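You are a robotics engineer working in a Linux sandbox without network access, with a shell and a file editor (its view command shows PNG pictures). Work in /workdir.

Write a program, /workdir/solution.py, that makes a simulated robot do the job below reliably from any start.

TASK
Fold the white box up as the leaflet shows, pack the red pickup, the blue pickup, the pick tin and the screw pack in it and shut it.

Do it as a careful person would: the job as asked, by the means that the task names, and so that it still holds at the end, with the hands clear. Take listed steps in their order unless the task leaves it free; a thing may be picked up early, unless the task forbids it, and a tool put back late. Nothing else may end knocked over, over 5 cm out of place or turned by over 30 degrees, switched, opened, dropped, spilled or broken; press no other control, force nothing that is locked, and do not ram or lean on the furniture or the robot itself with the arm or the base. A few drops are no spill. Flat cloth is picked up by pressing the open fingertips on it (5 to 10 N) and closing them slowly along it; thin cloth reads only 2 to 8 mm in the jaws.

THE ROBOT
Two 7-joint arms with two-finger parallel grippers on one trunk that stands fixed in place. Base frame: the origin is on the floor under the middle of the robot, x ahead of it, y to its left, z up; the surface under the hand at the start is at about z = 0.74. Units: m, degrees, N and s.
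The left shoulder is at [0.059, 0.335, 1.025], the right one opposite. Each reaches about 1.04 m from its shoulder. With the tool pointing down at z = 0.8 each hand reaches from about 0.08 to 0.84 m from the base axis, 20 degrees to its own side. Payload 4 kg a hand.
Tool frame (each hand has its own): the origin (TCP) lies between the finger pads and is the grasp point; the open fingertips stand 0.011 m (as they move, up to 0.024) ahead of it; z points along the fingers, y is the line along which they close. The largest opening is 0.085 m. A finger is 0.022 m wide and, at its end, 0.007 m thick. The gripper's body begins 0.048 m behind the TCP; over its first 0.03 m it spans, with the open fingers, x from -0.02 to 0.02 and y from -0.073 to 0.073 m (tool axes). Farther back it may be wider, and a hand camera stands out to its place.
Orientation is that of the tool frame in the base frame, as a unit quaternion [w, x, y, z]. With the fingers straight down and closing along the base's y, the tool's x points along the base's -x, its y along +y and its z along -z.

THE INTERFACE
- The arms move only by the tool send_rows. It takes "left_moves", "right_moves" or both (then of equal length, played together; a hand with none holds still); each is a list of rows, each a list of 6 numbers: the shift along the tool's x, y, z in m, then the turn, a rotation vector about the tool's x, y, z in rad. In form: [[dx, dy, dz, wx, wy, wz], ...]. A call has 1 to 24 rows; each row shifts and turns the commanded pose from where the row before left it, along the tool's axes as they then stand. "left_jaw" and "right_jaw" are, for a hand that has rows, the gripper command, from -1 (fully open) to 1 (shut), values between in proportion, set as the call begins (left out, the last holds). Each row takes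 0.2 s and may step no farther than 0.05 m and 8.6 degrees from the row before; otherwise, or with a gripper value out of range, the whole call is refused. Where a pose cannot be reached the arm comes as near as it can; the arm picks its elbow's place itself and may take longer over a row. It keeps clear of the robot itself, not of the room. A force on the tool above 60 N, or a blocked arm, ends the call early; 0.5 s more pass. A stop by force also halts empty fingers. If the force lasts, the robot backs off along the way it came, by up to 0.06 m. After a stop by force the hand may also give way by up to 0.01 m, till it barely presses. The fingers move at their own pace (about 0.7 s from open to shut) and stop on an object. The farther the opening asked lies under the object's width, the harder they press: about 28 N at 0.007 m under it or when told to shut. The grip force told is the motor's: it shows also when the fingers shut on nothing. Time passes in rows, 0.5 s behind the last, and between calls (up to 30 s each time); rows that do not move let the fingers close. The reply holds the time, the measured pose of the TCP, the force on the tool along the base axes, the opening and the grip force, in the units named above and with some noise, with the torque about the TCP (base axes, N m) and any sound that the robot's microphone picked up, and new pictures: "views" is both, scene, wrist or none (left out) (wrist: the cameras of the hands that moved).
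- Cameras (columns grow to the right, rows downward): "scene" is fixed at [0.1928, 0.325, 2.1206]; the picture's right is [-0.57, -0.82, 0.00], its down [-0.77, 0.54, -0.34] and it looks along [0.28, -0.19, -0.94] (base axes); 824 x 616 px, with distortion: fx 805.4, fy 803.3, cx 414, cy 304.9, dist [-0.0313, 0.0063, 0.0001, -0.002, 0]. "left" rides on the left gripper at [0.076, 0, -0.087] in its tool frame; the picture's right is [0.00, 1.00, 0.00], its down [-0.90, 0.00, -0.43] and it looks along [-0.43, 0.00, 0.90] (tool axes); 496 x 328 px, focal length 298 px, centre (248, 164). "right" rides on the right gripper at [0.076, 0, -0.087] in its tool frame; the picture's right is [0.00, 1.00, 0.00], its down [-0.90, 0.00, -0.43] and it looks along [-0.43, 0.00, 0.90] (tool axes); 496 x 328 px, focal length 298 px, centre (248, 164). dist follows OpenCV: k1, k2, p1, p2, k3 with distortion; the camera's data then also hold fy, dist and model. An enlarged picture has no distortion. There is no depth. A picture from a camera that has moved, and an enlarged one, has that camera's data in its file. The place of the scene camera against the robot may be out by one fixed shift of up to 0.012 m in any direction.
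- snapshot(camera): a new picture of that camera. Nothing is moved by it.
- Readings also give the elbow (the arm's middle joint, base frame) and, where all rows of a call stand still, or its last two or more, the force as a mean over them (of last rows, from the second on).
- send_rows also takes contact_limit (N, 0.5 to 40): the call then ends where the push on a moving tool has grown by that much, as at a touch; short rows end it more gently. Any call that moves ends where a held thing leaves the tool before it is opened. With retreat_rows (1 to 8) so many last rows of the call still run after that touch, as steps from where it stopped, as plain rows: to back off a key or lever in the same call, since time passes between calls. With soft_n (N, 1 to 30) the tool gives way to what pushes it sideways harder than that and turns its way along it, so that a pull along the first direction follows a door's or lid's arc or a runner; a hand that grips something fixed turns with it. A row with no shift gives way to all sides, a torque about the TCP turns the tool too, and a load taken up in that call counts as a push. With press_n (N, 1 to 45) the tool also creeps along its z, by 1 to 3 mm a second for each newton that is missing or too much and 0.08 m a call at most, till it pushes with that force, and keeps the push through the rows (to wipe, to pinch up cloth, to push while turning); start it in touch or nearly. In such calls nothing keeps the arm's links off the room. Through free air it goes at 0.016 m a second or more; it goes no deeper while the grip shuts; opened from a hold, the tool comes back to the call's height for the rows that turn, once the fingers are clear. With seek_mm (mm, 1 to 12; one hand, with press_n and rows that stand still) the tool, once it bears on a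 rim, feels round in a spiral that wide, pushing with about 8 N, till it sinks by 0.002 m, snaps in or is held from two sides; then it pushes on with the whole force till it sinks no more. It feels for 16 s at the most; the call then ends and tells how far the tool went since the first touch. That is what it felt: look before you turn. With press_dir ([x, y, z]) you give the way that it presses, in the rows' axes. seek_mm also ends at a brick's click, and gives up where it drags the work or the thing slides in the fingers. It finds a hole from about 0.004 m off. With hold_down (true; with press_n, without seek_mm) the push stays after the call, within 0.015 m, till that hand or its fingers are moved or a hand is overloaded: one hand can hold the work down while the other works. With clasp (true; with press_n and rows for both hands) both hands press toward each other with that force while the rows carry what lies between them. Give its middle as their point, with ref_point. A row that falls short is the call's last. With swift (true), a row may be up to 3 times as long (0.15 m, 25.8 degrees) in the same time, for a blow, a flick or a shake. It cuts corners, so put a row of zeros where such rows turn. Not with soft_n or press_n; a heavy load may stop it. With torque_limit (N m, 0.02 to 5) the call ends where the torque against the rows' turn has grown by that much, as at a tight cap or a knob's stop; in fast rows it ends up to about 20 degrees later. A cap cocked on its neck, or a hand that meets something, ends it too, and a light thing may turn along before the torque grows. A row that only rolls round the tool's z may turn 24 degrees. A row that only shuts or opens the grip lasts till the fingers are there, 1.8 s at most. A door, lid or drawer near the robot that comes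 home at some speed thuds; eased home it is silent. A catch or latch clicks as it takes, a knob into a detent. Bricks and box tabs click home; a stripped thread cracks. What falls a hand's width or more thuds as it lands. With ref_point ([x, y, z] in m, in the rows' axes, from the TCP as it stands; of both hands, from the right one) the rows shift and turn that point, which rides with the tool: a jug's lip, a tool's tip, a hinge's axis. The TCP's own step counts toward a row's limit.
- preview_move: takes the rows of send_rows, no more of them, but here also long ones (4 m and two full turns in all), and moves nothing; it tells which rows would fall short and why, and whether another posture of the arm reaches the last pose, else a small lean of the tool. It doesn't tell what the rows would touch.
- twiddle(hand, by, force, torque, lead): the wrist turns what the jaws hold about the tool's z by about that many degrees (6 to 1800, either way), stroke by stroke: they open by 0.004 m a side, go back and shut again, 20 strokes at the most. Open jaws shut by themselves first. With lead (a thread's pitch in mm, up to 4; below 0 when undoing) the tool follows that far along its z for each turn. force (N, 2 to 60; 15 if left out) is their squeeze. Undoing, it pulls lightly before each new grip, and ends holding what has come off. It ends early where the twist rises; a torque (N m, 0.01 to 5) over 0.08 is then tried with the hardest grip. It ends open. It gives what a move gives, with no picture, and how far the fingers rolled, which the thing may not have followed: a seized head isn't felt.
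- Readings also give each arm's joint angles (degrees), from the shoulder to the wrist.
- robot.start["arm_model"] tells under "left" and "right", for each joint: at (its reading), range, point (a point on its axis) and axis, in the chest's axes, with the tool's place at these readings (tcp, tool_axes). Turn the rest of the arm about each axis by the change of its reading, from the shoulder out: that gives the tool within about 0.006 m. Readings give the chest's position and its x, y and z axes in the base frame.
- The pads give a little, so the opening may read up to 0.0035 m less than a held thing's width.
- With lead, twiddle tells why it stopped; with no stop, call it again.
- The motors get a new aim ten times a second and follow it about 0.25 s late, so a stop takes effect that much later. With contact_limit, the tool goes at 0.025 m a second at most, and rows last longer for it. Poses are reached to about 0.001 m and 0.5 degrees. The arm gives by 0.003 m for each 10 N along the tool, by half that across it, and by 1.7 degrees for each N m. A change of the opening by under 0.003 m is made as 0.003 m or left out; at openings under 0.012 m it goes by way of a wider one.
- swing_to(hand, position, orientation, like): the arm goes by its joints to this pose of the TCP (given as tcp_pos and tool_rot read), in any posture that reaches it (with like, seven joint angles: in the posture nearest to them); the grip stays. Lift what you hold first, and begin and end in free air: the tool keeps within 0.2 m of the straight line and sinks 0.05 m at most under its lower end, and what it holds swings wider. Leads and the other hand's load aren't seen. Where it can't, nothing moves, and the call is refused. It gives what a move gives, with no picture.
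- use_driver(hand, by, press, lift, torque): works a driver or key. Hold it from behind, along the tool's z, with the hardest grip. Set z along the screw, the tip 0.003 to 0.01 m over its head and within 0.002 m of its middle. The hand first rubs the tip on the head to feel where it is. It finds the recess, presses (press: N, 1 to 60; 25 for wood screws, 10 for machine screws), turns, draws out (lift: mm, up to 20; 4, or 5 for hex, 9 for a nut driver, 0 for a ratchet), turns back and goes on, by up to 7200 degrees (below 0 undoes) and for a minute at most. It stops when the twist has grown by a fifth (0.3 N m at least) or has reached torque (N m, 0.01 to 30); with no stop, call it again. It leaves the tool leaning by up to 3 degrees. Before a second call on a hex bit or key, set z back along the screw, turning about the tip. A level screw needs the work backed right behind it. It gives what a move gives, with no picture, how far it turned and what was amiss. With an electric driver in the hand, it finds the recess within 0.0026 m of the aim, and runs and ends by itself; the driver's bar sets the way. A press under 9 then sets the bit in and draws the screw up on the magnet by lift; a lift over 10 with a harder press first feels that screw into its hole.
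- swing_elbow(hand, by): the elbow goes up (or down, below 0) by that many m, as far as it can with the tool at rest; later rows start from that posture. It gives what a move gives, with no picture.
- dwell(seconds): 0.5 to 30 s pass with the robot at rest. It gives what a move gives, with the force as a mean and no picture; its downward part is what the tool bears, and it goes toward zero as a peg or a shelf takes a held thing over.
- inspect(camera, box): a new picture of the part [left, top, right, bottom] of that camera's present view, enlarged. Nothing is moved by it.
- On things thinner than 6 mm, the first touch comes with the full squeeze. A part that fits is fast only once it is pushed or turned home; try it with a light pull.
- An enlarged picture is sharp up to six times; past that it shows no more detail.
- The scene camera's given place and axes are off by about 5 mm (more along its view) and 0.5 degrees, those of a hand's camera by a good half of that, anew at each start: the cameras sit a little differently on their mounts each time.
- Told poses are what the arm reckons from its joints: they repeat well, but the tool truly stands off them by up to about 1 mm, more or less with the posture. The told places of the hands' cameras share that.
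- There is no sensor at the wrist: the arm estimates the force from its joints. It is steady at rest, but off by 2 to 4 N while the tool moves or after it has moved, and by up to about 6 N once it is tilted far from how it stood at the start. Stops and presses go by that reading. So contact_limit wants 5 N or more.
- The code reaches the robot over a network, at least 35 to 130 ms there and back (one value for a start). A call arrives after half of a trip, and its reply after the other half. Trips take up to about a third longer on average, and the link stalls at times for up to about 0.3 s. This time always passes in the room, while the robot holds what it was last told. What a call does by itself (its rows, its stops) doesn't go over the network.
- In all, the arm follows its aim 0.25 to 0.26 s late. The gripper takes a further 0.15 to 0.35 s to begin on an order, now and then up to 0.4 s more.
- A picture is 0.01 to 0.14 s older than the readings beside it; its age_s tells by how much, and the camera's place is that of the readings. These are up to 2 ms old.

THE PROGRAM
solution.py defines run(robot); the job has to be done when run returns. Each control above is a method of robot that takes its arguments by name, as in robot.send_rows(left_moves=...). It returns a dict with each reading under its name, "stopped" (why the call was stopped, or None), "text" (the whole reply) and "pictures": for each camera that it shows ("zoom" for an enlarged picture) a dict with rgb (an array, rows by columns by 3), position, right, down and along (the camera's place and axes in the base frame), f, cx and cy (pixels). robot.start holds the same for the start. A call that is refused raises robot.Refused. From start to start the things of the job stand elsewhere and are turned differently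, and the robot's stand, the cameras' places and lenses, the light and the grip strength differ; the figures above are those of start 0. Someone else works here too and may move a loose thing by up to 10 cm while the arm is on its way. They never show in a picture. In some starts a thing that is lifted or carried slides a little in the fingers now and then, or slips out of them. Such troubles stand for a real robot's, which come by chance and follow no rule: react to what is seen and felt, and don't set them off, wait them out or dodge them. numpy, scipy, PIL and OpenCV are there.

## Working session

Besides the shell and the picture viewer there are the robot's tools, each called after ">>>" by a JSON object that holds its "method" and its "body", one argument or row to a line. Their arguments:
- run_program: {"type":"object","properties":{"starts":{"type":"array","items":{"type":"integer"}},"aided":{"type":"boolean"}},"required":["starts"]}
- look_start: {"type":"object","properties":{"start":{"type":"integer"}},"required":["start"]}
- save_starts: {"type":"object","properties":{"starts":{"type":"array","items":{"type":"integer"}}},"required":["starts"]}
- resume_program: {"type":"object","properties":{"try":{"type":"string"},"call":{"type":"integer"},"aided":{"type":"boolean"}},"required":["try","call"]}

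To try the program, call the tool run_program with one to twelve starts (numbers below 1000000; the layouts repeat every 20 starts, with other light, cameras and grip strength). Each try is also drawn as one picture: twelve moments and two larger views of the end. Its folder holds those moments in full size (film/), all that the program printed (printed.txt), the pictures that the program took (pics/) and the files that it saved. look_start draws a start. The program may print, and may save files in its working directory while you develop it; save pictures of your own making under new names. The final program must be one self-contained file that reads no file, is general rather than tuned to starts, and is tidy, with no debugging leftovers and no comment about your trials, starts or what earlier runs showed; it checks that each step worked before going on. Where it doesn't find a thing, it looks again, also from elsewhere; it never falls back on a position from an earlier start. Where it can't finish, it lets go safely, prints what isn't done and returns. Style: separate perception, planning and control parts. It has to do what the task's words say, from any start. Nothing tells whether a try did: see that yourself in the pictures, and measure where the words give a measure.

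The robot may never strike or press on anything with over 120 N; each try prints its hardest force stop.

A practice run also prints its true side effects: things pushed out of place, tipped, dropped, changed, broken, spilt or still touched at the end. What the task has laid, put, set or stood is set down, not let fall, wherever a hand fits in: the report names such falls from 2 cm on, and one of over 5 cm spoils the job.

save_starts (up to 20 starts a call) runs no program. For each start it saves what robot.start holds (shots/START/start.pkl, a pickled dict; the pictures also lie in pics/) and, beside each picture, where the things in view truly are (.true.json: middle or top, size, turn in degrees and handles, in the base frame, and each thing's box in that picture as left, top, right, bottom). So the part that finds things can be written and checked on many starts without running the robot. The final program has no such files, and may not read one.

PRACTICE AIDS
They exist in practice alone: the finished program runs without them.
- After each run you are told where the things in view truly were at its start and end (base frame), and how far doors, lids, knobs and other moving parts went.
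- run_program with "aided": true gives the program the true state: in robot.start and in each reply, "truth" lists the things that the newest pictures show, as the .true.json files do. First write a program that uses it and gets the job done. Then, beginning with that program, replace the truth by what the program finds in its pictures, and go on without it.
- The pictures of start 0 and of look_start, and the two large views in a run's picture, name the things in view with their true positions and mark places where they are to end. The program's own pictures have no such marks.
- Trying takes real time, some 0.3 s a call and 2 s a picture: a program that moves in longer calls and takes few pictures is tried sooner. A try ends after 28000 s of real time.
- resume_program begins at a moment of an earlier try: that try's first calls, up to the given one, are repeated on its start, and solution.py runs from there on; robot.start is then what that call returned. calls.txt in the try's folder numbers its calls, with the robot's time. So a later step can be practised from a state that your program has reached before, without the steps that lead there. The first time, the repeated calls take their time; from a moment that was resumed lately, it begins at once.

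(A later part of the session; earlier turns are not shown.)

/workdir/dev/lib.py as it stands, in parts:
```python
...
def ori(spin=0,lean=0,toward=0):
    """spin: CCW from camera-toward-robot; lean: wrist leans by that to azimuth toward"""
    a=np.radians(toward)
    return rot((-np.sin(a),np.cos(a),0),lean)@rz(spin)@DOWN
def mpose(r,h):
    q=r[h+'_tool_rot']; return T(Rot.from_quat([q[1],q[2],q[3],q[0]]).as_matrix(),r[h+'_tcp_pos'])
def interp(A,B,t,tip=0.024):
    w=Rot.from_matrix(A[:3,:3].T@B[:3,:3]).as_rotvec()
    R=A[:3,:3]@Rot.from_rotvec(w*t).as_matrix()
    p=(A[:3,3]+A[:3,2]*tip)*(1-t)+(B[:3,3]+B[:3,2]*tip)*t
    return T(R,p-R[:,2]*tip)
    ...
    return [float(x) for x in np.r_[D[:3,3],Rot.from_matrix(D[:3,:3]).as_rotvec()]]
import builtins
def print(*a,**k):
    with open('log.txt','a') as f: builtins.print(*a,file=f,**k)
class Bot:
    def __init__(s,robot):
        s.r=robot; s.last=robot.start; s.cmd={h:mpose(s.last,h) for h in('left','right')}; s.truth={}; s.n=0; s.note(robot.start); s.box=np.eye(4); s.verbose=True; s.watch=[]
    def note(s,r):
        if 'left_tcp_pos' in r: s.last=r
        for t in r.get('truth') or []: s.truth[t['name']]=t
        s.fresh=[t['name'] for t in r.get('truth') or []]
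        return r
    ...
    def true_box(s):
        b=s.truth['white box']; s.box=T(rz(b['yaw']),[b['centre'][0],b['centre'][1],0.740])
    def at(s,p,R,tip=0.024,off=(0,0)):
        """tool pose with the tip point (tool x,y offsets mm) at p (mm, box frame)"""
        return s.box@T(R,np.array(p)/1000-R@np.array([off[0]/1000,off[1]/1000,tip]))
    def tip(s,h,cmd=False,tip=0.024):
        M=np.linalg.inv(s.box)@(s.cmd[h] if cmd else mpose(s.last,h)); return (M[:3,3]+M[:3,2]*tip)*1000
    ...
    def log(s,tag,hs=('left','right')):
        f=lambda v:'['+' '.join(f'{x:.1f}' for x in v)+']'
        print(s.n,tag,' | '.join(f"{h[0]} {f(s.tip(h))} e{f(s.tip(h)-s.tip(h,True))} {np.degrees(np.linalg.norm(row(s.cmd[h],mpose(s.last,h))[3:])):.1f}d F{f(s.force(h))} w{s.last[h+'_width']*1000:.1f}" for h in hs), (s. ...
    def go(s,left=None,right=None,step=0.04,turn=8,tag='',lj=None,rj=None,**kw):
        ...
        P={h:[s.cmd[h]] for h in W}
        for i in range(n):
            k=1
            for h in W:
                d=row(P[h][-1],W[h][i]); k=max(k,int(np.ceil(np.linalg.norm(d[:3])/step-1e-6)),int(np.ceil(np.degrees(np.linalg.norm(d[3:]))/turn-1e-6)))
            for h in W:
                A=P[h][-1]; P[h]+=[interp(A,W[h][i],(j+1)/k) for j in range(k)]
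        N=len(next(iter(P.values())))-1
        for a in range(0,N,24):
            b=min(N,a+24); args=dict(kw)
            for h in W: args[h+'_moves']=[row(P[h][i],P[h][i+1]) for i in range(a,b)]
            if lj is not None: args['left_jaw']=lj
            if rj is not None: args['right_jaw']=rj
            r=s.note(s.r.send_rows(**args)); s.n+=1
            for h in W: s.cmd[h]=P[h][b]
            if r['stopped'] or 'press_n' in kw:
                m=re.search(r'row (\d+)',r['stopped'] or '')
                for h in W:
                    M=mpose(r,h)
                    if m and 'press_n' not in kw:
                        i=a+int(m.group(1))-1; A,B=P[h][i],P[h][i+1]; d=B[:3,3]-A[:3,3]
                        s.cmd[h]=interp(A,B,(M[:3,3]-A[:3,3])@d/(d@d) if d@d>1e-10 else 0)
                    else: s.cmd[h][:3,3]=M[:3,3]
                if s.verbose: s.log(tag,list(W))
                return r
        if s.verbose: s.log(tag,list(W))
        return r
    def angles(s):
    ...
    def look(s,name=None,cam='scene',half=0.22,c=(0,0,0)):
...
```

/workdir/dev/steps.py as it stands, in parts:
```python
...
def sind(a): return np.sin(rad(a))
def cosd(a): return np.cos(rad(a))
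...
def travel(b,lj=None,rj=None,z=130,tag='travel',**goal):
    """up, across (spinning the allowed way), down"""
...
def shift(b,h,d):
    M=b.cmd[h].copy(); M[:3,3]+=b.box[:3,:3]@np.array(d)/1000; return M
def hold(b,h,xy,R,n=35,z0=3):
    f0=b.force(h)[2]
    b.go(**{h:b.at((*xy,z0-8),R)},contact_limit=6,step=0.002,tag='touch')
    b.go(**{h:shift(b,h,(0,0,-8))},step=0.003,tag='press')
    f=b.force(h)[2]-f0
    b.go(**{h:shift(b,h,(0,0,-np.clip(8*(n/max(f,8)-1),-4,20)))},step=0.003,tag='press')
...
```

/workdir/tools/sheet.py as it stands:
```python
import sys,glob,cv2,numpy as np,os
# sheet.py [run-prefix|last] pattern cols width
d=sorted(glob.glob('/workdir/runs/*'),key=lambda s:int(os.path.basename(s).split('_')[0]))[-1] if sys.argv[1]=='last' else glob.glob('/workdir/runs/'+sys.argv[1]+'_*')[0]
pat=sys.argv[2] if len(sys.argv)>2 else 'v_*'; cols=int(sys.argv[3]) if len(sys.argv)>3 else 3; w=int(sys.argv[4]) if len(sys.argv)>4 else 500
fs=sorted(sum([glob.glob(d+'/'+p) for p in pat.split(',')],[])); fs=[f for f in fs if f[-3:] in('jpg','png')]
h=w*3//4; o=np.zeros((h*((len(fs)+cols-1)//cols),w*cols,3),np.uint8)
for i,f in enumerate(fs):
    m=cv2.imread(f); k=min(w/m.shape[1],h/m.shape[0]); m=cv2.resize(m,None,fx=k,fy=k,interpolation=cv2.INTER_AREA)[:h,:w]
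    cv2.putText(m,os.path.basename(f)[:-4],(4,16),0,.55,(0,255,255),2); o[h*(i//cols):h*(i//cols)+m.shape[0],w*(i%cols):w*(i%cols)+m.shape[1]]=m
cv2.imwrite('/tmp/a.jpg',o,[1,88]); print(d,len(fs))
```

>>> {"method": "resume_program", "body": {
  "try": "022_start2",
  "call": 59,
  "aided": true
}}

```text
start 2: the program ran to its end; ended at 181 s after 21 calls; force stops 0; side effects: order box is still touched; picture: runs/025_start2/film.png
truly, at the start (base frame, m): white box middle [0.504, 0.146, 0.741], turned -2.0 degrees; red pickup middle [0.416, -0.113, 0.75], turned 70.0 degrees; white box inside top [0.504, 0.147, 0.743], turned -2.0 degrees; blue pickup middle [0.518, -0.115, 0.75], turned 83.0 degrees; pick tin middle [0.604, -0.086, 0.749], turned -160.0 degrees; screw pack middle [0.676, -0.196, 0.749], turned 71.0 degrees; cream dome knob middle [0.51, -0.275, 0.749], turned 90.0 degrees; white box back wall middle [0.508, 0.246, 0.741], turned to -0.0 degrees (shut 90.0, open 0.0); control pot middle [0.489, -0.341, 0.756], turned -82.0 degrees; cream dome knob middle [0.58, -0.275, 0.749], turned 90.0 degrees; white box left back ear middle [0.397, 0.25, 0.741], turned to 0.0 degrees (shut 90.0, open 0.0); control pot middle [0.559, -0.338, 0.756], turned -102.0 degrees; white box lid middle [0.512, 0.342, 0.741], turned to 0.0 degrees (shut 90.0, open 0.0); white box left lid wing middle [0.412, 0.349, 0.741], turned to 0.0 degrees (shut 90.0, open 0.0); white box left side middle [0.393, 0.15, 0.741], turned to 0.0 degrees (shut 90.0, open 0.0); white box right back ear middle [0.618, 0.241, 0.741], turned to 0.0 degrees (shut 90.0, open 0.0)
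truly, at the end (base frame, m): white box middle [0.508, 0.148, 0.741], turned -3.0 degrees; red pickup middle [0.416, -0.113, 0.75], turned 70.0 degrees; white box inside top [0.508, 0.15, 0.743], turned -3.0 degrees; blue pickup middle [0.519, -0.118, 0.75], turned 83.0 degrees; screw pack middle [0.676, -0.196, 0.749], turned 71.0 degrees; white box wall top middle [0.504, 0.075, 0.791], turned to 70.8 degrees (shut 90.0, open 0.0); white box inner wall middle [0.505, 0.078, 0.768], turned to 107.9 degrees (shut 90.0, open 0.0); white box front wall middle [0.504, 0.071, 0.766], turned to 89.8 degrees (shut 90.0, open 0.0); white box back wall middle [0.514, 0.249, 0.741], turned to 0.0 degrees (shut 90.0, open 0.0); white box left front ear middle [0.447, 0.078, 0.766], turned to 89.6 degrees (shut 90.0, open 0.0); white box right back ear middle [0.601, 0.243, 0.765], turned to -1.1 degrees (shut 90.0, open 0.0); white box left back ear middle [0.426, 0.253, 0.765], turned to -0.7 degrees (shut 90.0, open 0.0); white box right side middle [0.595, 0.143, 0.766], turned to 88.4 degrees (shut 90.0, open 0.0); white box left side middle [0.421, 0.153, 0.766], turned to 88.4 degrees (shut 90.0, open 0.0); white box lid middle [0.519, 0.344, 0.741], turned to -0.0 degrees (shut 90.0, open 0.0); white box right lid wing middle [0.619, 0.342, 0.742], turned to 0.0 degrees (shut 90.0, open 0.0)
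truly, parts that move: white box back wall turns from 90 (shut) to 0 (open) degrees: -0 at the start, -0 to -0 on the way, 0 at the end; white box left back ear turns from 90 (shut) to 0 (open) degrees: 0 at the start, -0.7 to 0 on the way, -0.7 at the end; white box lid turns from 90 (shut) to 0 (open) degrees: 0 at the start, 0 to 0 on the way, -0 at the end; white box left lid wing turns from 90 (shut) to 0 (open) degrees: 0 at the start, 0 to 0 on the way, 0 at the end; white box left side turns from 90 (shut) to 0 (open) degrees: 0 at the start, 0 to 88.4 on the way, 88.4 at the end; white box right back ear turns from 90 (shut) to 0 (open) degrees: 0 at the start, -1.1 to 0 on the way, -1.1 at the end; white box inner wall turns from 90 (shut) to 0 (open) degrees: 10.7 at the start, 5.1 to 108.6 on the way, 107.9 at the end; white box wall top turns from 90 (shut) to 0 (open) degrees: 43.8 at the start, 25.8 to 74 on the way, 70.8 at the end
```

```bash
cd /workdir; ./pr '^[0-9]' 250;  python3 tools/sheet.py last 'v_*' 3 520
```

```text
1 rel r [-0.3 -183.9 75.4] e[-0.3 1.1 0.0] 0.1d F[0.1 -0.1 -0.8]  front wall=45 wall top=26 inner wall=5 l.side=75 l.front ear=79
2 pre r [-0.7 -160.0 58.5] e[-0.7 1.4 -0.8] 0.3d F[0.8 0.3 0.2] w46.0  front wall=45 wall top=26 inner wall=5 l.side=75 l.front ear=79
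3 raise r [-0.9 -101.1 77.8] e[-0.9 1.2 0.4] 0.5d F[0.3 -1.9 -1.3] w46.0  front wall=74 wall top=32 inner wall=7 l.side=75 l.front ear=84
4 (80, 38, 8, 39, 46, 15) r [-0.3 -85.8 77.0] e[-0.3 1.0 0.1] 0.6d F[-0.7 -0.1 1.1] w46.0  front wall=82 wall top=36 inner wall=8 l.side=75 l.front ear=87
5 (88, 40, 8, 39, 46, 10) r [-0.4 -73.1 76.0] e[-0.4 1.3 0.7] 0.7d F[0.8 -1.7 0.1] w46.0  front wall=90 wall top=37 inner wall=9 l.side=75 l.front ear=98
6 (88, 55, 12, 39, 46, 5) r [-0.5 -63.5 68.3] e[-0.5 1.8 1.7] 0.5d F[0.5 -2.5 1.5] w46.4  front wall=94 wall top=45 inner wall=13 l.side=77 l.front ear=107
7 (88, 70, 14, 38, 46, 0) r [-0.4 -58.6 60.3] e[-0.4 2.6 3.8] 0.5d F[-0.4 -1.3 5.0] w46.8  front wall=93 wall top=54 inner wall=19 l.side=80 l.front ear=110
8 (88, 80, 14, 37, 46, 0) r [-0.3 -56.2 55.3] e[-0.3 4.5 6.5] 0.7d F[-0.6 1.1 8.9] w47.5  front wall=93 wall top=55 inner wall=25 l.side=81 l.front ear=111
9 (88, 85, 22, 36, 46, 0) r [-0.2 -55.8 47.0] e[-0.2 5.9 7.0] 1.0d F[-0.6 1.9 9.9] w48.0  front wall=92 wall top=57 inner wall=36 l.side=85 l.front ear=109
10 (88, 85, 34, 36, 46, 0) r [-0.4 -61.4 33.6] e[-0.4 2.0 1.0] 0.5d F[-0.1 -1.8 3.0] w46.8  front wall=90 wall top=65 inner wall=53 l.side=86 l.front ear=93
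11 (88, 85, 46, 35, 46, 0) r [-0.3 -64.5 29.2] e[-0.3 2.9 2.9] 0.6d F[1.0 -1.6 4.3] w46.8  front wall=91 wall top=66 inner wall=61 l.side=87 l.front ear=94
14 w36 r [-0.5 -60.4 23.2] e[-0.5 1.6 1.9] 0.3d F[0.5 -1.9 2.4] w36.0  front wall=91 wall top=71 inner wall=63 l.side=88 l.front ear=93
15 w28 r [-0.7 -65.5 19.1] e[-0.7 0.5 1.1] 0.5d F[0.3 -2.5 0.9] w27.6  front wall=89 wall top=74 inner wall=76 l.side=88 l.front ear=91
16 w20 r [-0.9 -69.6 17.0] e[-0.9 0.4 0.5] 0.3d F[-1.8 -2.4 0.3] w18.7  front wall=89 wall top=72 inner wall=92 l.side=88 l.front ear=90
17 w14 r [-1.3 -71.5 16.0] e[-1.3 1.5 1.3] 0.2d F[-0.7 -0.5 -1.3] w14.9 stopped in row 3 (r.hand): the held thing l.the tool; the comma front wall=89 wall top=73 inner wall=98 l.side=88 l.front ear=90
18 shut r [-0.1 -71.8 16.1] e[-0.1 1.2 1.4] 0.2d F[0.4 -2.5 -0.7] w9.2  front wall=90 wall top=72 inner wall=109 l.side=88 l.front ear=90
20 open r [-0.2 -71.8 16.2] e[-0.2 1.2 1.5] 0.2d F[-0.1 0.6 -1.5] w40.4  front wall=90 wall top=71 inner wall=108 l.side=88 l.front ear=90
/workdir/runs/025_start2 3
```

View /tmp/a.jpg

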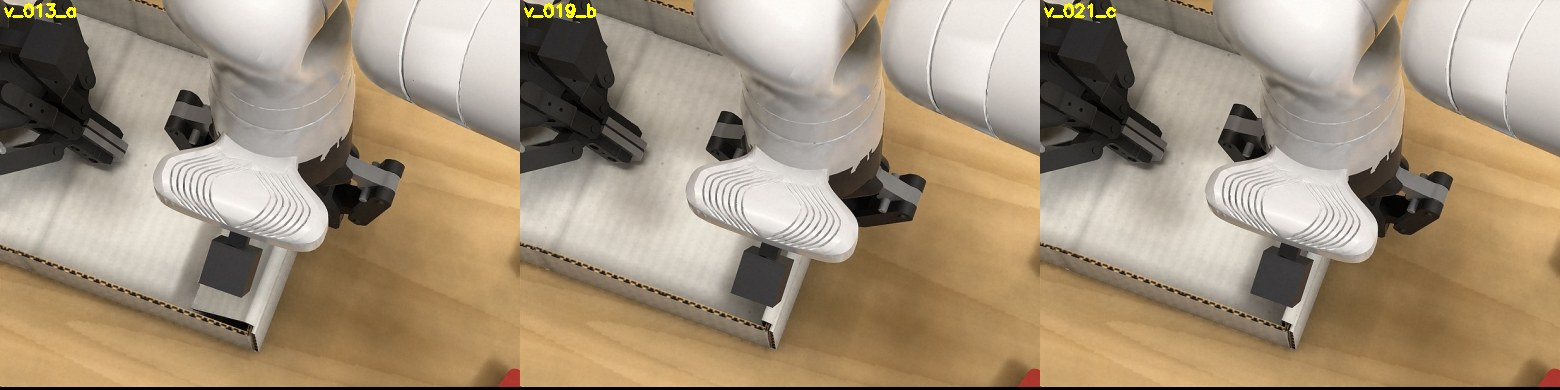

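```bash
cd /workdir
cp dev/e2.py dev/e_front.py
cat > dev/e2.py <<'E'
def run(robot):
    b=Bot(robot); b.watch=['front wall','wall top','inner wall','left side','left front ear','right front ear']
    b.true_box()
    print(robot.start['text'][:1500])
    b.go(right=b.at((0,-73,75),ori(0)),tag='up')
    b.go(right=[b.at((0,-73,70),ori(-90))],rj=1,tag='shut')
    for z in (53,51,49,47,44,41):
        r=b.go(right=b.at((0,-73,z),ori(-90)),step=0.003,tag=f'z{z}')
        print(re.sub(r'truth.*','',r['text'],flags=re.S)[-250:].replace('\n',' | '))
    b.go(right=b.at((0,-73,80),ori(-90)),tag='up')
    b.go(right=b.at((0,-140,130),ori(-90,30,-90)),tag='away')
    b.look('c',c=(0,-60,30),half=0.13)
    b.look('d',cam='left')
E
./mk dev/steps.py dev/e2.py; tail -1 runs/025_start2/calls.txt
```

```text
80 181.4 s inspect
```

>>> {"method": "resume_program", "body": {
  "try": "025_start2",
  "call": 80,
  "aided": true
}}

```text
start 2: the program ran to its end; ended at 193 s after 13 calls; force stops 0; side effects: order box is still touched; picture: runs/026_start2/film.png
truly, at the start (base frame, m): white box middle [0.504, 0.146, 0.741], turned -2.0 degrees; red pickup middle [0.416, -0.113, 0.75], turned 70.0 degrees; white box inside top [0.504, 0.147, 0.743], turned -2.0 degrees; blue pickup middle [0.518, -0.115, 0.75], turned 83.0 degrees; pick tin middle [0.604, -0.086, 0.749], turned -160.0 degrees; screw pack middle [0.676, -0.196, 0.749], turned 71.0 degrees; cream dome knob middle [0.51, -0.275, 0.749], turned 90.0 degrees; white box back wall middle [0.508, 0.246, 0.741], turned to -0.0 degrees (shut 90.0, open 0.0); control pot middle [0.489, -0.341, 0.756], turned -82.0 degrees; cream dome knob middle [0.58, -0.275, 0.749], turned 90.0 degrees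; white box left back ear middle [0.397, 0.25, 0.741], turned to 0.0 degrees (shut 90.0, open 0.0); control pot middle [0.559, -0.338, 0.756], turned -102.0 degrees; white box lid middle [0.512, 0.342, 0.741], turned to 0.0 degrees (shut 90.0, open 0.0); white box left lid wing middle [0.412, 0.349, 0.741], turned to 0.0 degrees (shut 90.0, open 0.0); white box left side middle [0.393, 0.15, 0.741], turned to 0.0 degrees (shut 90.0, open 0.0); white box right back ear middle [0.618, 0.241, 0.741], turned to 0.0 degrees (shut 90.0, open 0.0)
truly, at the end (base frame, m): white box middle [0.508, 0.148, 0.741], turned -3.0 degrees; red pickup middle [0.416, -0.113, 0.75], turned 70.0 degrees; white box inside top [0.508, 0.149, 0.743], turned -3.0 degrees; blue pickup middle [0.519, -0.118, 0.75], turned 83.0 degrees; pick tin middle [0.604, -0.086, 0.749], turned -160.0 degrees; white box back wall middle [0.514, 0.248, 0.741], turned to 0.0 degrees (shut 90.0, open 0.0); white box right back ear middle [0.601, 0.243, 0.765], turned to -1.1 degrees (shut 90.0, open 0.0); white box left back ear middle [0.426, 0.252, 0.765], turned to -0.7 degrees (shut 90.0, open 0.0); white box right side middle [0.595, 0.143, 0.766], turned to 88.8 degrees (shut 90.0, open 0.0); white box left side middle [0.421, 0.152, 0.766], turned to 88.8 degrees (shut 90.0, open 0.0); white box wall top middle [0.504, 0.074, 0.79], turned to 79.5 degrees (shut 90.0, open 0.0); white box lid middle [0.519, 0.344, 0.741], turned to -0.0 degrees (shut 90.0, open 0.0); white box inner wall middle [0.505, 0.078, 0.767], turned to 99.5 degrees (shut 90.0, open 0.0); white box front wall middle [0.504, 0.071, 0.766], turned to 89.5 degrees (shut 90.0, open 0.0); white box right front ear middle [0.562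, 0.071, 0.766], turned to 89.6 degrees (shut 90.0, open 0.0); white box left front ear middle [0.447, 0.077, 0.766], turned to 89.6 degrees (shut 90.0, open 0.0)
truly, parts that move: white box back wall turns from 90 (shut) to 0 (open) degrees: -0 at the start, -0 to -0 on the way, 0 at the end; white box left back ear turns from 90 (shut) to 0 (open) degrees: 0 at the start, -0.7 to 0 on the way, -0.7 at the end; white box lid turns from 90 (shut) to 0 (open) degrees: 0 at the start, 0 to 0 on the way, -0 at the end; white box left lid wing turns from 90 (shut) to 0 (open) degrees: 0 at the start, 0 to 0 on the way, 0 at the end; white box left side turns from 90 (shut) to 0 (open) degrees: 0 at the start, 0 to 88.8 on the way, 88.8 at the end; white box right back ear turns from 90 (shut) to 0 (open) degrees: 0 at the start, -1.1 to 0 on the way, -1.1 at the end; white box inner wall turns from 90 (shut) to 0 (open) degrees: 10.7 at the start, 5.1 to 108.6 on the way, 99.5 at the end; white box wall top turns from 90 (shut) to 0 (open) degrees: 43.8 at the start, 25.8 to 79.6 on the way, 79.5 at the end
```

```bash
cd /workdir; ./pr . 300;  python3 tools/sheet.py last 'v_*' 2 700
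```

```text
3.27 times; it has an f, cx and cy of its own
1 up r [-0.1 -73.5 75.5] e[-0.1 -0.5 0.5] 0.1d F[1.0 -1.0 -0.3] w40.4  front wall=90 wall top=71 inner wall=108 l.side=88 l.front ear=90
2 shut r [-0.9 -72.6 70.1] e[-0.9 0.4 0.1] 0.2d F[-1.4 1.2 -2.2]  front wall=90 wall top=71 inner wall=108 l.side=88 l.front ear=90
3 z53 r [-0.6 -72.8 53.2] e[-0.6 0.2 0.2] 0.2d F[-0.7 1.1 0.9]  front wall=90 wall top=71 inner wall=108 l.side=88 l.front ear=90
56.7, -34.6, 67.8, 31.6, 64.6, 25.0] | right_elbow: [0.3759, -0.1801, 1.259] | r.joints allow a turn about the tool's z of: [250.0, -170.0] | chest position: [-0.0001, -0.0, 1.0249] | chest axes: [[1.0, 0.0, 0.0001], [0.0, 1.0, 0.0], [-0.0001, 0.0, 1.0]]
4 z51 r [-0.5 -72.8 53.1] e[-0.5 0.2 2.1] 0.1d F[-1.3 -0.2 3.6]  front wall=90 wall top=71 inner wall=108 l.side=88 l.front ear=90
56.7, -34.6, 67.8, 31.6, 64.5, 25.0] | right_elbow: [0.3759, -0.1801, 1.259] | r.joints allow a turn about the tool's z of: [250.0, -170.0] | chest position: [-0.0002, -0.0, 1.0249] | chest axes: [[1.0, 0.0, 0.0001], [0.0, 1.0, 0.0], [-0.0001, 0.0, 1.0]]
5 z49 r [-0.5 -72.7 52.9] e[-0.5 0.3 3.9] 0.2d F[-2.1 -0.8 6.7]  front wall=90 wall top=71 inner wall=108 l.side=88 l.front ear=90
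34.5, 67.9, 31.6, 64.4, 25.0] | right_elbow: [0.3759, -0.1801, 1.259] | r.joints allow a turn about the tool's z of: [250.0, -170.0] | chest position: [-0.0003, -0.0, 1.0249] | chest axes: [[1.0, 0.0, 0.0002], [0.0, 1.0, 0.0001], [-0.0002, -0.0001, 1.0]]
6 z47 r [-0.3 -71.9 52.6] e[-0.3 1.1 5.6] 0.1d F[-1.7 -1.4 8.4]  front wall=90 wall top=73 inner wall=105 l.side=88 l.front ear=90
 57.0, -35.6, 67.9, 32.7, 64.6, 24.3] | right_elbow: [0.378, -0.1809, 1.257] | r.joints allow a turn about the tool's z of: [250.0, -170.0] | chest position: [-0.0003, -0.0, 1.0249] | chest axes: [[1.0, 0.0, 0.0002], [0.0, 1.0, 0.0], [-0.0002, 0.0, 1.0]]
7 z44 r [-0.4 -71.4 52.0] e[-0.4 1.6 8.0] 0.2d F[-3.0 -2.0 11.7]  heard: click, click front wall=90 wall top=80 inner wall=99 l.side=89 l.front ear=90
, 24.4] | right_elbow: [0.3781, -0.181, 1.256] | r.joints allow a turn about the tool's z of: [250.0, -170.0] | chest position: [-0.0004, -0.0001, 1.0249] | chest axes: [[1.0, 0.0, 0.0003], [0.0, 1.0, 0.0001], [-0.0003, -0.0001, 1.0]] | heard: click, click
8 z41 r [-0.3 -71.4 51.9] e[-0.3 1.6 10.9] 0.3d F[-4.5 -3.9 16.9]  front wall=91 wall top=80 inner wall=99 l.side=89 l.front ear=90
.6, 67.9, 32.7, 64.5, 24.3] | right_elbow: [0.3781, -0.181, 1.256] | r.joints allow a turn about the tool's z of: [250.0, -170.0] | chest position: [-0.0005, -0.0001, 1.0249] | chest axes: [[1.0, 0.0, 0.0004], [0.0, 1.0, 0.0001], [-0.0004, -0.0001, 1.0]]
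9 up r [0.3 -72.6 80.4] e[0.3 0.4 0.4] 0.2d F[0.8 -0.4 0.0]  front wall=90 wall top=80 inner wall=100 l.side=89 l.front ear=90
10 away r [-0.6 -140.2 130.2] e[-0.6 -0.2 0.2] 0.3d F[-0.0 -1.8 0.7]  front wall=90 wall top=80 inner wall=100 l.side=89 l.front ear=90
    {'back wall': 0.0, 'r.back ear': -1.1, 'l.back ear': -0.7, 'r.side': 88.8, 'l.side': 88.8, 'wall top': 79.5, 'lid': -0.0, 'inner wall': 99.5, 'front wall': 89.5, 'r.front ear': 89.6, 'l.front ear': 89.6, 'r.lid wing': 0.0} [([0.508, 0.148, 0.741], -3.0, 0)]
    {'back wall': 0.0, 'r.back ear': -1.1, 'l.back ear': -0.7, 'r.side': 88.8, 'l.side': 88.8, 'wall top': 79.5, 'lid': -0.0, 'inner wall': 99.5, 'front wall': 89.5, 'r.front ear': 89.6, 'l.front ear': 89.6, 'r.lid wing': 0.0} [([0.508, 0.148, 0.741], -3.0, 0)]
/workdir/runs/026_start2 2
```

View /tmp/a.jpg

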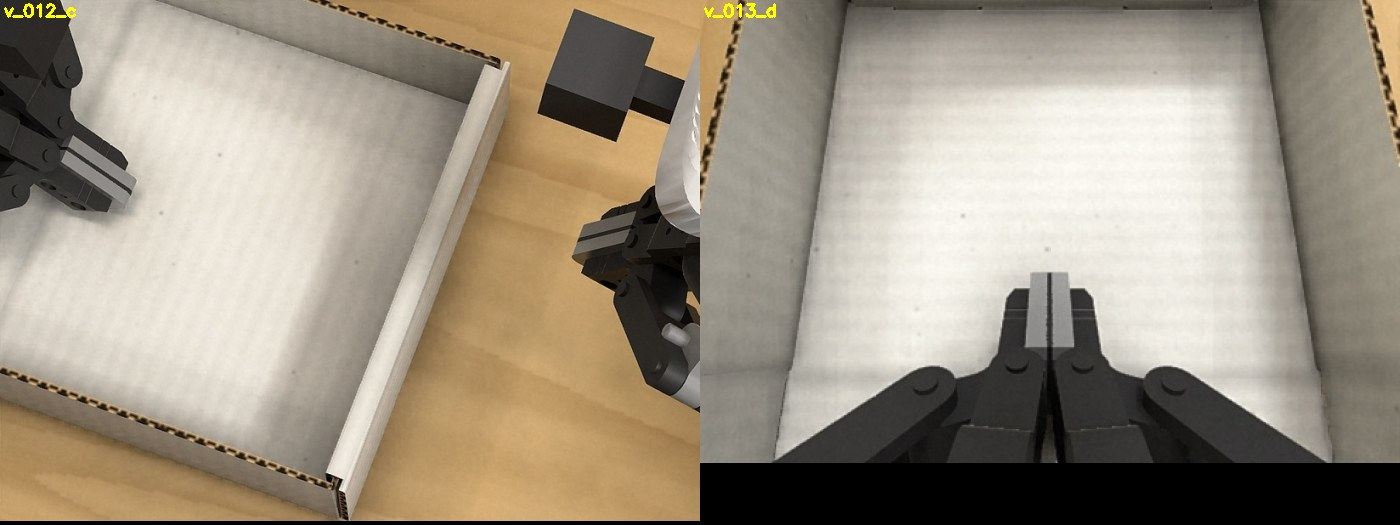

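```bash
cd /workdir
cat >> dev/steps.py <<'E'
def flat(b,H,u,L,w,o,hxy,RW,RO,top,r=30):
    """fold a flat flap: hinge point H (xy), outward unit u, length L"""
    H=np.array(H,float); u=np.array(u,float)
    A=lambda d,z:b.at((*(H+u*d),z),RW)
    travel(b,lj=1,rj=1,z=110,**{o:b.at((*hxy,18),RO),w:A(L+17,10)})
    b.go(**{w:A(L+17,-5)},contact_limit=6,step=0.002,tag='table')
    z=b.tip(w)[2]
    hold(b,o,hxy,RO,38)
    x=L+10
    arc=lambda a,pre:A(x-L+(L-pre)*cosd(a),z+(L-pre)*sind(a))
    H0=b.cmd[o].copy(); H1=shift(b,o,(*(u*8),0))
    b.go(**{w:[arc(0,0),arc(0,13)],o:[H0,H1]},step=0.003,tag='load')
    x=(b.tip(w)[:2]-H)@u
    b.go(**{w:[arc(a,13) for a in (5,10,15,20,25,30,35,40,45)]+[arc(45,13)]*8},step=0.003,tag='lift')
    b.go(**{w:[arc(45,-6),A(x+6,z+25),A(x+6,z+2)],o:[H0]},step=0.01,tag='rel')
    def P(a):
        if a<90: return A(L*cosd(a)+1.5*sind(a)+11-np.interp(a,[15,40,80],[10,8,0]),max(z+2,1.5+L*sind(a)-(L-r)))
        return A(r*cosd(a)+1.5*sind(a)+11,1.5+r*sind(a)-1.5*cosd(a))
    b.go(**{w:[P(a) for a in range(15,46,10)]},step=0.005,tag='fold')
    b.go(**{w:[P(a) for a in range(55,126,10)]},step=0.007,tag='fold')
    for a in range(135,top+1,10): b.go(**{w:[P(a-5),P(a)]},step=0.007,tag=f'fold{a}')
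    b.note(b.r.dwell(seconds=5)); b.n+=1; b.log('held',[w])
    b.go(**{w:[P(a) for a in range(top-15,89,-15)]+[A(30,r),A(30,70)]},step=0.01,tag='rel')
def unhold(b,h):
    b.go(**{h:shift(b,h,(0,0,45))},step=0.01,tag='up'); b.cmd[h]=mpose(b.last,h)
E
cat > dev/e2.py <<'E'
def run(robot):
    b=Bot(robot); b.watch=['left lid wing','right lid wing','lid flap','lid']
    b.true_box()
    unhold(b,'left')
    travel(b,z=130,left=b.at((-60,260,130),ori(180)))
    b.look(c=(0,200,0),half=0.2)
    RO=ori(-90,40,-90)
    flat(b,(-81.5,210),(-1,0),40,'left','right',(30,210),ori(0),RO,175)
    b.look('a',c=(0,200,0),half=0.2)
    unhold(b,'right')
    flat(b,(81.5,210),(1,0),40,'left','right',(-30,210),ori(180),RO,145)
    unhold(b,'right')
    flat(b,(0,267.8),(0,1),39,'left','right',(0,190),ori(270),RO,155)
    b.look('b',c=(0,200,0),half=0.2)
E
./mk dev/steps.py dev/e2.py; tail -1 runs/026_start2/calls.txt
```

```text
93 193.4 s snapshot
```

>>> {"method": "resume_program", "body": {
  "try": "026_start2",
  "call": 93,
  "aided": true
}}

```text
start 2: the program ran to its end; ended at 342 s after 60 calls; force stops 1, the hardest at 68 N; side effects: order box lid is still touched; picture: runs/027_start2/film.png
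truly, at the start (base frame, m): white box middle [0.504, 0.146, 0.741], turned -2.0 degrees; red pickup middle [0.416, -0.113, 0.75], turned 70.0 degrees; white box inside top [0.504, 0.147, 0.743], turned -2.0 degrees; blue pickup middle [0.518, -0.115, 0.75], turned 83.0 degrees; pick tin middle [0.604, -0.086, 0.749], turned -160.0 degrees; screw pack middle [0.676, -0.196, 0.749], turned 71.0 degrees; cream dome knob middle [0.51, -0.275, 0.749], turned 90.0 degrees; white box back wall middle [0.508, 0.246, 0.741], turned to -0.0 degrees (shut 90.0, open 0.0); control pot middle [0.489, -0.341, 0.756], turned -82.0 degrees; cream dome knob middle [0.58, -0.275, 0.749], turned 90.0 degrees; white box left back ear middle [0.397, 0.25, 0.741], turned to 0.0 degrees (shut 90.0, open 0.0); control pot middle [0.559, -0.338, 0.756], turned -102.0 degrees; white box lid middle [0.512, 0.342, 0.741], turned to 0.0 degrees (shut 90.0, open 0.0); white box left lid wing middle [0.412, 0.349, 0.741], turned to 0.0 degrees (shut 90.0, open 0.0); white box left side middle [0.393, 0.15, 0.741], turned to 0.0 degrees (shut 90.0, open 0.0); white box right back ear middle [0.618, 0.241, 0.741], turned to 0.0 degrees (shut 90.0, open 0.0)
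truly, at the end (base frame, m): white box middle [0.518, 0.157, 0.742], turned -3.0 degrees; red pickup middle [0.416, -0.113, 0.75], turned 70.0 degrees; white box inside top [0.518, 0.159, 0.743], turned -3.0 degrees; blue pickup middle [0.519, -0.118, 0.75], turned 83.0 degrees; pick tin middle [0.604, -0.086, 0.749], turned -160.0 degrees; screw pack middle [0.676, -0.196, 0.749], turned 71.0 degrees; white box lid middle [0.528, 0.353, 0.741], turned to 0.0 degrees (shut 90.0, open 0.0); white box back wall middle [0.523, 0.258, 0.741], turned to -0.0 degrees (shut 90.0, open 0.0); white box left lid wing middle [0.446, 0.36, 0.76], turned to 90.6 degrees (shut 90.0, open 0.0); white box right lid wing middle [0.628, 0.351, 0.742], turned to 0.1 degrees (shut 90.0, open 0.0); white box left back ear middle [0.436, 0.262, 0.765], turned to -0.7 degrees (shut 90.0, open 0.0); white box right back ear middle [0.61, 0.253, 0.765], turned to -1.1 degrees (shut 90.0, open 0.0); white box lid flap middle [0.532, 0.444, 0.742], turned to 0.1 degrees (shut 90.0, open 0.0); white box left side middle [0.431, 0.162, 0.766], turned to 88.8 degrees (shut 90.0, open 0.0); white box right side middle [0.605, 0.153, 0.766], turned to 88.8 degrees (shut 90.0, open 0.0); white box inner wall middle [0.514, 0.088, 0.767], turned to 99.5 degrees (shut 90.0, open 0.0)
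truly, parts that move: white box back wall turns from 90 (shut) to 0 (open) degrees: -0 at the start, -0 to -0 on the way, -0 at the end; white box left back ear turns from 90 (shut) to 0 (open) degrees: 0 at the start, -0.7 to 0 on the way, -0.7 at the end; white box lid turns from 90 (shut) to 0 (open) degrees: 0 at the start, 0 to 0 on the way, 0 at the end; white box left lid wing turns from 90 (shut) to 0 (open) degrees: 0 at the start, 0 to 167.3 on the way, 90.6 at the end; white box left side turns from 90 (shut) to 0 (open) degrees: 0 at the start, 0 to 88.8 on the way, 88.8 at the end; white box right back ear turns from 90 (shut) to 0 (open) degrees: 0 at the start, -1.1 to 0 on the way, -1.1 at the end; white box wall top turns from 90 (shut) to 0 (open) degrees: 70.8 at the start, 70.8 to 79.6 on the way, 79.5 at the end; white box inner wall turns from 90 (shut) to 0 (open) degrees: 107.9 at the start, 99.4 to 107.9 on the way, 99.5 at the end
```

```bash
cd /workdir; ./pr '^[0-9]' 200;  python3 tools/sheet.py last 'v_*' 2 700
```

```text
1 up l [0.3 49.6 53.2] e[-0.8 -0.0 -1.6] 0.0d F[-0.5 -1.1 2.4]  l.lid wing=0 r.lid wing=0 lid=-0
2 travel l [-59.7 258.9 129.0] e[0.3 -1.1 -1.0] 0.1d F[1.1 -0.8 3.2]  l.lid wing=0 r.lid wing=0 lid flap=0 lid=-0
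6 travel l [-138.2 208.9 9.9] e[0.3 -1.1 -0.1] 0.1d F[0.0 -0.5 1.3] | r [27.1 210.6 18.4] e[-2.9 0.6 0.4] 0.4d F[-0.7 1.0 -0.9]  l.lid wing=0 r.lid wing=0 lid flap=0 lid=-0
7 table l [-138.2 209.2 -0.5] e[0.3 -0.8 0.0] 0.1d F[0.6 1.8 2.4] STOP8 l.lid wing=0 r.lid wing=0 lid flap=0 lid=-0
8 touch r [27.3 211.9 10.2] e[-2.7 1.9 -0.0] 0.4d F[-0.7 -1.0 1.1] STOP8 eft lid wing=0 r.lid wing=0 lid flap=0 lid=0
9 press r [27.0 212.3 10.0] e[-3.0 2.3 7.8] 0.5d F[-2.6 -3.3 8.1]  l.lid wing=0 r.lid wing=0 lid flap=0 lid=0
10 press r [28.5 214.4 9.9] e[-1.5 4.4 27.6] 1.3d F[-7.8 -10.7 28.1]  l.lid wing=0 r.lid wing=0 lid flap=0 lid=0
11 load l [-130.0 209.3 -0.3] e[-11.5 -0.7 0.2] 1.5d F[-15.8 0.3 8.0] | r [29.9 215.0 10.0] e[7.9 5.0 27.8] 2.1d F[1.9 -3.6 24.0]  l.lid wing=-0 r.lid wing=0 lid flap=0 lid=0
12 lift l [-121.8 209.1 17.8] e[-12.7 -0.9 -0.8] 1.8d F[-17.2 1.0 3.0]  l.lid wing=26 r.lid wing=0 lid flap=0 lid=0
13 rel l [-135.3 209.8 2.2] e[0.6 -0.2 0.7] 0.2d F[1.2 0.1 0.5] | r [33.2 214.9 9.8] e[3.2 4.9 27.6] 1.6d F[-2.8 -5.9 25.5]  l.lid wing=9 r.lid wing=0 lid flap=0 lid=0
14 fold l [-119.9 209.5 18.1] e[-5.0 -0.5 -1.7] 0.8d F[-6.1 1.8 -1.1]  l.lid wing=33 r.lid wing=0 lid flap=0 lid=0
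15 fold l [-78.2 209.4 28.4] e[-1.7 -0.6 1.5] 0.4d F[-2.6 -1.1 4.0]  l.lid wing=108 r.lid wing=0 lid flap=0 lid=0
16 fold135 l [-73.1 209.1 25.8] e[-0.7 -0.9 2.0] 0.2d F[-2.6 -1.0 3.3]  l.lid wing=120 r.lid wing=0 lid flap=0 lid=0
17 fold145 l [-68.0 209.3 22.2] e[0.8 -0.7 2.3] 0.3d F[-0.4 0.1 7.0]  l.lid wing=133 r.lid wing=0 lid flap=0 lid=0
18 fold155 l [-64.8 208.9 18.0] e[1.2 -1.1 2.5] 0.2d F[-1.9 -1.0 5.3]  l.lid wing=144 r.lid wing=0 lid flap=0 lid=0
19 fold165 l [-62.2 209.3 13.8] e[1.7 -0.7 3.1] 0.3d F[0.0 1.5 5.3]  l.lid wing=155 r.lid wing=0 lid flap=0 lid=0
20 fold175 l [-60.2 209.2 8.0] e[2.6 -0.8 2.4] 0.4d F[3.0 0.8 5.6]  l.lid wing=167 r.lid wing=0 lid flap=0 lid=0
21 held l [-60.5 209.2 8.1] e[2.3 -0.8 2.5] 0.4d F[3.8 0.7 4.8]  l.lid wing=167 r.lid wing=0 lid flap=0 lid=0
22 rel l [-111.2 209.3 70.5] e[0.3 -0.7 0.5] 0.3d F[-1.4 1.1 1.7]  l.lid wing=98 r.lid wing=0 lid flap=0 lid=0
24 up r [26.3 212.0 27.7] e[-3.7 2.0 0.5] 0.4d F[0.4 1.5 -1.0]  l.lid wing=98 r.lid wing=0 lid flap=0 lid=0
25 travel l [-27.9 208.2 119.7] e[2.0 -1.8 9.7] 20.9d F[-0.6 -0.9 1.9] | r [20.8 211.2 114.6] e[-4.0 -0.7 4.6] 13.0d F[4.1 -1.3 1.6] stopped in row 16 (l.hand): the force on the tool pass
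26 table l [-26.4 209.8 115.3] e[4.4 -0.2 4.7] 25.2d F[-0.7 1.5 -0.3] STOP5 l.lid wing=98 r.lid wing=0 lid flap=0 lid=0
27 touch r [10.6 217.1 103.1] e[-8.9 5.4 4.1] 11.3d F[-1.5 1.2 0.1] STOP7 eft lid wing=98 r.lid wing=0 lid flap=0 lid=0
28 press r [9.5 217.6 95.9] e[-10.0 5.9 4.9] 10.8d F[-0.9 0.5 0.2]  l.lid wing=98 r.lid wing=0 lid flap=0 lid=0
29 press r [7.9 219.2 79.1] e[-11.6 7.4 8.1] 10.8d F[2.0 0.9 4.2]  l.lid wing=98 r.lid wing=0 lid flap=0 lid=0
30 load l [-53.7 229.8 115.0] e[-0.2 19.8 5.1] 74.3d F[1.7 -1.5 -1.0] | r [-10.8 237.4 84.8] e[-30.3 25.6 13.8] 21.9d F[7.3 -1.8 6.5] stopped in row 20 (l.hand): the arm was blocked (hand
31 lift l [-139.2 218.5 113.3] e[-23.4 8.5 -32.7] 174.5d F[4.3 -0.9 5.2] stopped in row 8 (l.hand): the arm was blocked (hand on the other a l.lid wing=91 r.lid wing=0 lid flap=0 lid=0
33 rel l [-216.6 214.9 93.3] e[-168.9 4.9 -24.0] 172.3d F[-1.3 -0.7 1.5] | r [-89.9 276.8 59.2] e[-109.4 65.0 -11.8] 25.7d F[-1.0 0.1 1.2]  l.lid wing=91 r.lid wing=0 lid flap=0 lid=0
35 fold l [-331.6 196.9 111.5] e[-446.5 -13.1 -5.9] 172.3d F[0.2 0.9 -1.4]  l.lid wing=91 r.lid wing=0 lid flap=0 lid=0
36 fold l [-316.9 205.8 86.2] e[-393.4 -4.2 59.3] 172.8d F[1.2 0.6 0.2]  l.lid wing=91 r.lid wing=0 lid flap=0 lid=0
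37 fold135 l [-313.2 206.6 82.7] e[-385.5 -3.4 58.9] 172.7d F[1.1 0.6 0.5]  l.lid wing=91 r.lid wing=0 lid flap=0 lid=0
38 fold145 l [-310.4 208.0 78.6] e[-379.2 -2.0 58.7] 172.7d F[1.4 0.5 0.7]  l.lid wing=91 r.lid wing=0 lid flap=0 lid=0
39 held l [-310.3 208.1 78.7] e[-379.1 -1.9 58.8] 172.7d F[1.4 0.5 0.7]  l.lid wing=91 r.lid wing=0 lid flap=0 lid=0
40 rel l [-321.8 203.7 90.5] e[-433.3 -6.3 20.5] 172.3d F[-0.2 -0.6 0.9]  l.lid wing=91 r.lid wing=0 lid flap=0 lid=0
41 up r [-72.5 272.9 100.2] e[-92.0 61.1 -15.8] 25.6d F[-1.2 -1.5 -0.8]  l.lid wing=91 r.lid wing=0 lid flap=0 lid=0
42 travel l [-212.0 124.9 -13.2] e[-212.0 -198.9 -23.2] 172.6d F[1.4 0.8 0.1] | r [1.5 189.8 17.8] e[1.5 -0.2 -0.2] 0.2d F[-0.6 -0.1 1.4]  l.lid wing=91 r.lid wing=0 lid flap=0 lid=0
43 table l [-213.8 128.5 -27.6] e[-213.8 -195.3 -22.6] 172.6d F[-0.4 -1.7 0.0]  l.lid wing=91 r.lid wing=0 lid flap=0 lid=0
44 touch r [1.5 189.6 10.4] e[1.5 -0.4 -0.0] 0.1d F[0.1 -1.4 1.4] STOP8 eft lid wing=91 r.lid wing=0 lid flap=0 lid=0
45 press r [1.6 190.2 10.1] e[1.6 0.2 7.7] 0.5d F[-1.5 -2.4 9.1]  l.lid wing=91 r.lid wing=0 lid flap=0 lid=0
46 press r [3.5 192.6 10.0] e[3.5 2.6 27.6] 1.4d F[-6.4 -9.8 29.9]  l.lid wing=91 r.lid wing=0 lid flap=0 lid=0
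47 load l [-220.5 153.0 -43.7] e[-220.5 -150.8 -16.1] 172.6d F[0.3 0.4 -0.1] | r [6.7 198.9 9.8] e[6.7 0.9 27.3] 1.5d F[-4.5 -10.9 27.8]  l.lid wing=91 r.lid wing=0 lid flap=0 lid=0
50 lift l [-236.5 314.6 15.0] e[-236.5 182.2 24.2] 172.6d F[0.9 0.4 1.6]  l.lid wing=91 r.lid wing=0 lid flap=0 lid=0
51 rel l [-234.8 293.8 -7.9] e[-234.8 134.8 17.7] 172.6d F[0.5 0.8 1.5] | r [6.8 199.2 9.9] e[6.8 9.2 27.5] 2.4d F[-0.2 4.9 23.9]  l.lid wing=91 r.lid wing=0 lid flap=0 lid=0
53 fold l [-211.7 146.5 0.1] e[-211.7 -153.9 -20.0] 172.6d F[-0.9 1.5 0.2]  l.lid wing=91 r.lid wing=0 lid flap=0 lid=0
54 fold l [-214.5 180.9 16.3] e[-214.5 -81.9 -10.7] 172.6d F[1.2 0.9 1.0]  l.lid wing=91 r.lid wing=0 lid flap=0 lid=0
55 fold135 l [-216.0 185.7 14.4] e[-216.0 -72.9 -9.4] 172.6d F[1.0 -0.0 1.4]  l.lid wing=91 r.lid wing=0 lid flap=0 lid=0
56 fold145 l [-217.0 190.5 11.0] e[-217.0 -64.6 -9.0] 172.7d F[-0.9 -0.4 -0.3]  l.lid wing=91 r.lid wing=0 lid flap=0 lid=0
57 fold155 l [-218.0 193.8 7.6] e[-218.0 -58.4 -8.0] 172.7d F[1.2 0.9 1.5]  l.lid wing=91 r.lid wing=0 lid flap=0 lid=0
58 held l [-217.6 193.7 7.9] e[-217.6 -58.5 -7.7] 172.7d F[1.2 1.0 1.6]  l.lid wing=91 r.lid wing=0 lid flap=0 lid=0
59 rel l [-203.0 137.7 49.0] e[-203.0 -160.1 -21.0] 172.7d F[1.3 -0.2 0.9]  l.lid wing=91 r.lid wing=0 lid flap=0 lid=0
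/workdir/runs/027_start2 2
```

View /tmp/a.jpg

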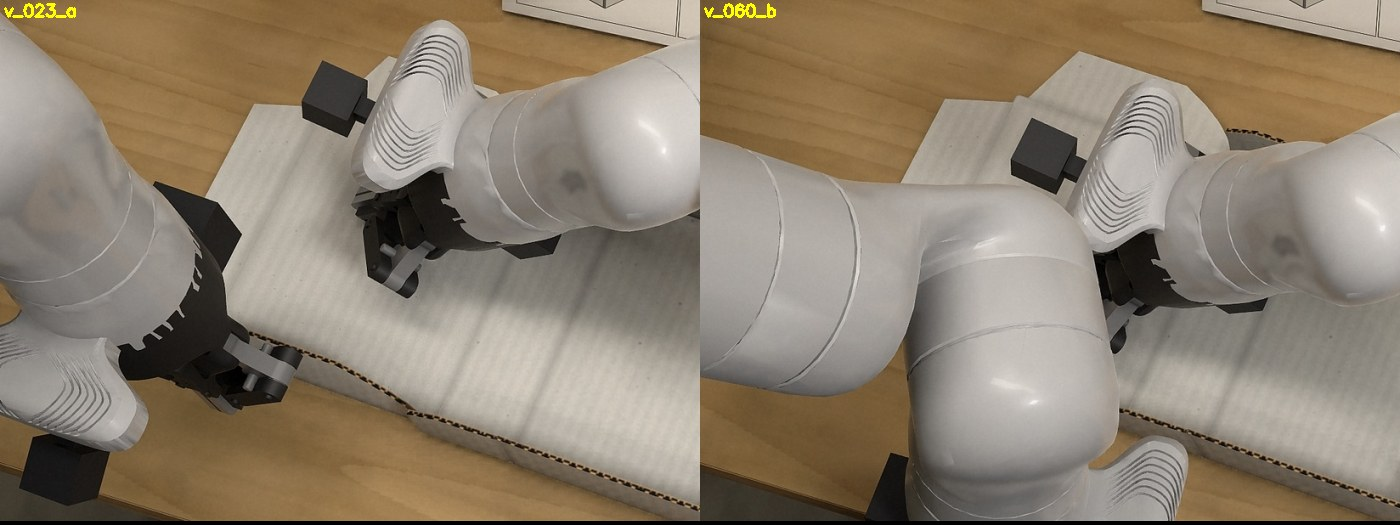

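```bash
cd /workdir
python3 - <<'E'
s=open('dev/lib.py').read()
s=s.replace("import builtins\n",'''def hand_boxes(w):
    o=w/2; t=24-13*(w/85)**2
    B=[(-11,11,o,o+11.5,t-40,t),(-11,11,-o-11.5,-o,t-40,t),(-13.5,13.5,-30-o,30+o,-35,t-40),(-19,19,-max(60,30+o),max(60,30+o),-70,-35),(-19,19,-40,40,-96,-70),(-35,35,-35,35,-200,-96),(-44,44,-44,44,-350,-200),
       (64,98,-12,12,-116,-84),(35,82,-45,45,-161,-136),(-55,-32,-12,12,-119,-81)]
    return np.array(B,float).reshape(-1,3,2)
def box_points(B):
    out=[]
    for b in B:
        g=np.stack(np.meshgrid(*[np.linspace(lo,hi,max(2,int((hi-lo)/14)+2)) for lo,hi in b],indexing='ij'),-1).reshape(-1,3)
        out.append(g[((g==b[:,0])|(g==b[:,1])).sum(1)>=2])
    return np.concatenate(out)
def gap_to(P,B):
    d=np.maximum(B[None,:,:,0]-P[:,None],P[:,None]-B[None,:,:,1])
    return np.where(d.max(2)>0,np.linalg.norm(np.maximum(d,0),axis=2),d.max(2))
def clearance(Ma,wa,Mb,wb):
    A,B=hand_boxes(wa),hand_boxes(wb); out=[]
    for M,X,Y in((np.linalg.inv(Mb)@Ma,A,B),(np.linalg.inv(Ma)@Mb,B,A)):
        out.append(gap_to(box_points(X)@M[:3,:3].T+M[:3,3]*1000,Y).min())
    return min(out)
import builtins
''')
s=s.replace("        for a in range(0,N,24):\n",'''        wd={h:(s.last[h+'_width']*1000 if j is None else (1-j)*42.6) for h,j in(('left',lj),('right',rj))}
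        at=lambda h,i:P[h][i] if h in P else mpose(s.last,h)
        c=[clearance(at('left',i),wd['left'],at('right',i),wd['right']) for i in range(1,N+1,max(1,N//12))]
        if min(c)<12: print('CLEAR',tag,np.round(c))
        if min(c)<s.least: raise RuntimeError('hands would collide '+tag)
        for a in range(0,N,24):
''')
s=s.replace("s.watch=[]\n","s.watch=[]; s.least=-4\n")
s=s.replace("                if s.verbose: s.log(tag,list(W))\n                return r\n","                if s.verbose: s.log(tag,list(W))\n                if re.search('passed its limit|blocked',r['stopped'] or ''): raise RuntimeError(r['stopped'])\n                return r\n")
s=s.replace("            if r['stopped'] or 'press_n' in kw:","            if r['stopped'] and 'held thing' in r['stopped']: print('LEFT-TOOL stop',r['stopped'][:200])\n            if r['stopped'] or 'press_n' in kw:")
open('dev/lib.py','w').write(s)
E
cat > dev/e2.py <<'E'
def run(robot):
    b=Bot(robot); b.watch=['left lid wing','right lid wing','lid flap','lid']
    b.true_box()
    RO=ori(-90,40,-90)
    unhold(b,'right')
    b.go(right=b.at((0,40,150),RO),tag='away')
    travel(b,left=b.at((138,210,40),ori(180)))
    flat(b,(81.5,210),(1,0),40,'left','right',(-20,200),ori(180),RO,165)
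    unhold(b,'right')
    b.go(right=b.at((0,40,150),RO),tag='away')
    travel(b,left=b.at((0,324,40),ori(270)))
    flat(b,(0,267.8),(0,1),39,'left','right',(0,160),ori(270),RO,175)
    unhold(b,'right')
    b.go(right=b.at((0,40,150),RO),tag='away')
    b.look('b',c=(0,200,0),half=0.2)
E
./mk dev/steps.py dev/e2.py; sed -n 114,118p runs/027_start2/calls.txt
```

```text
114 239.0 s dwell
115 242.1 s send_rows
116 242.2 s inspect
117 243.8 s send_rows
118 247.5 s send_rows
```

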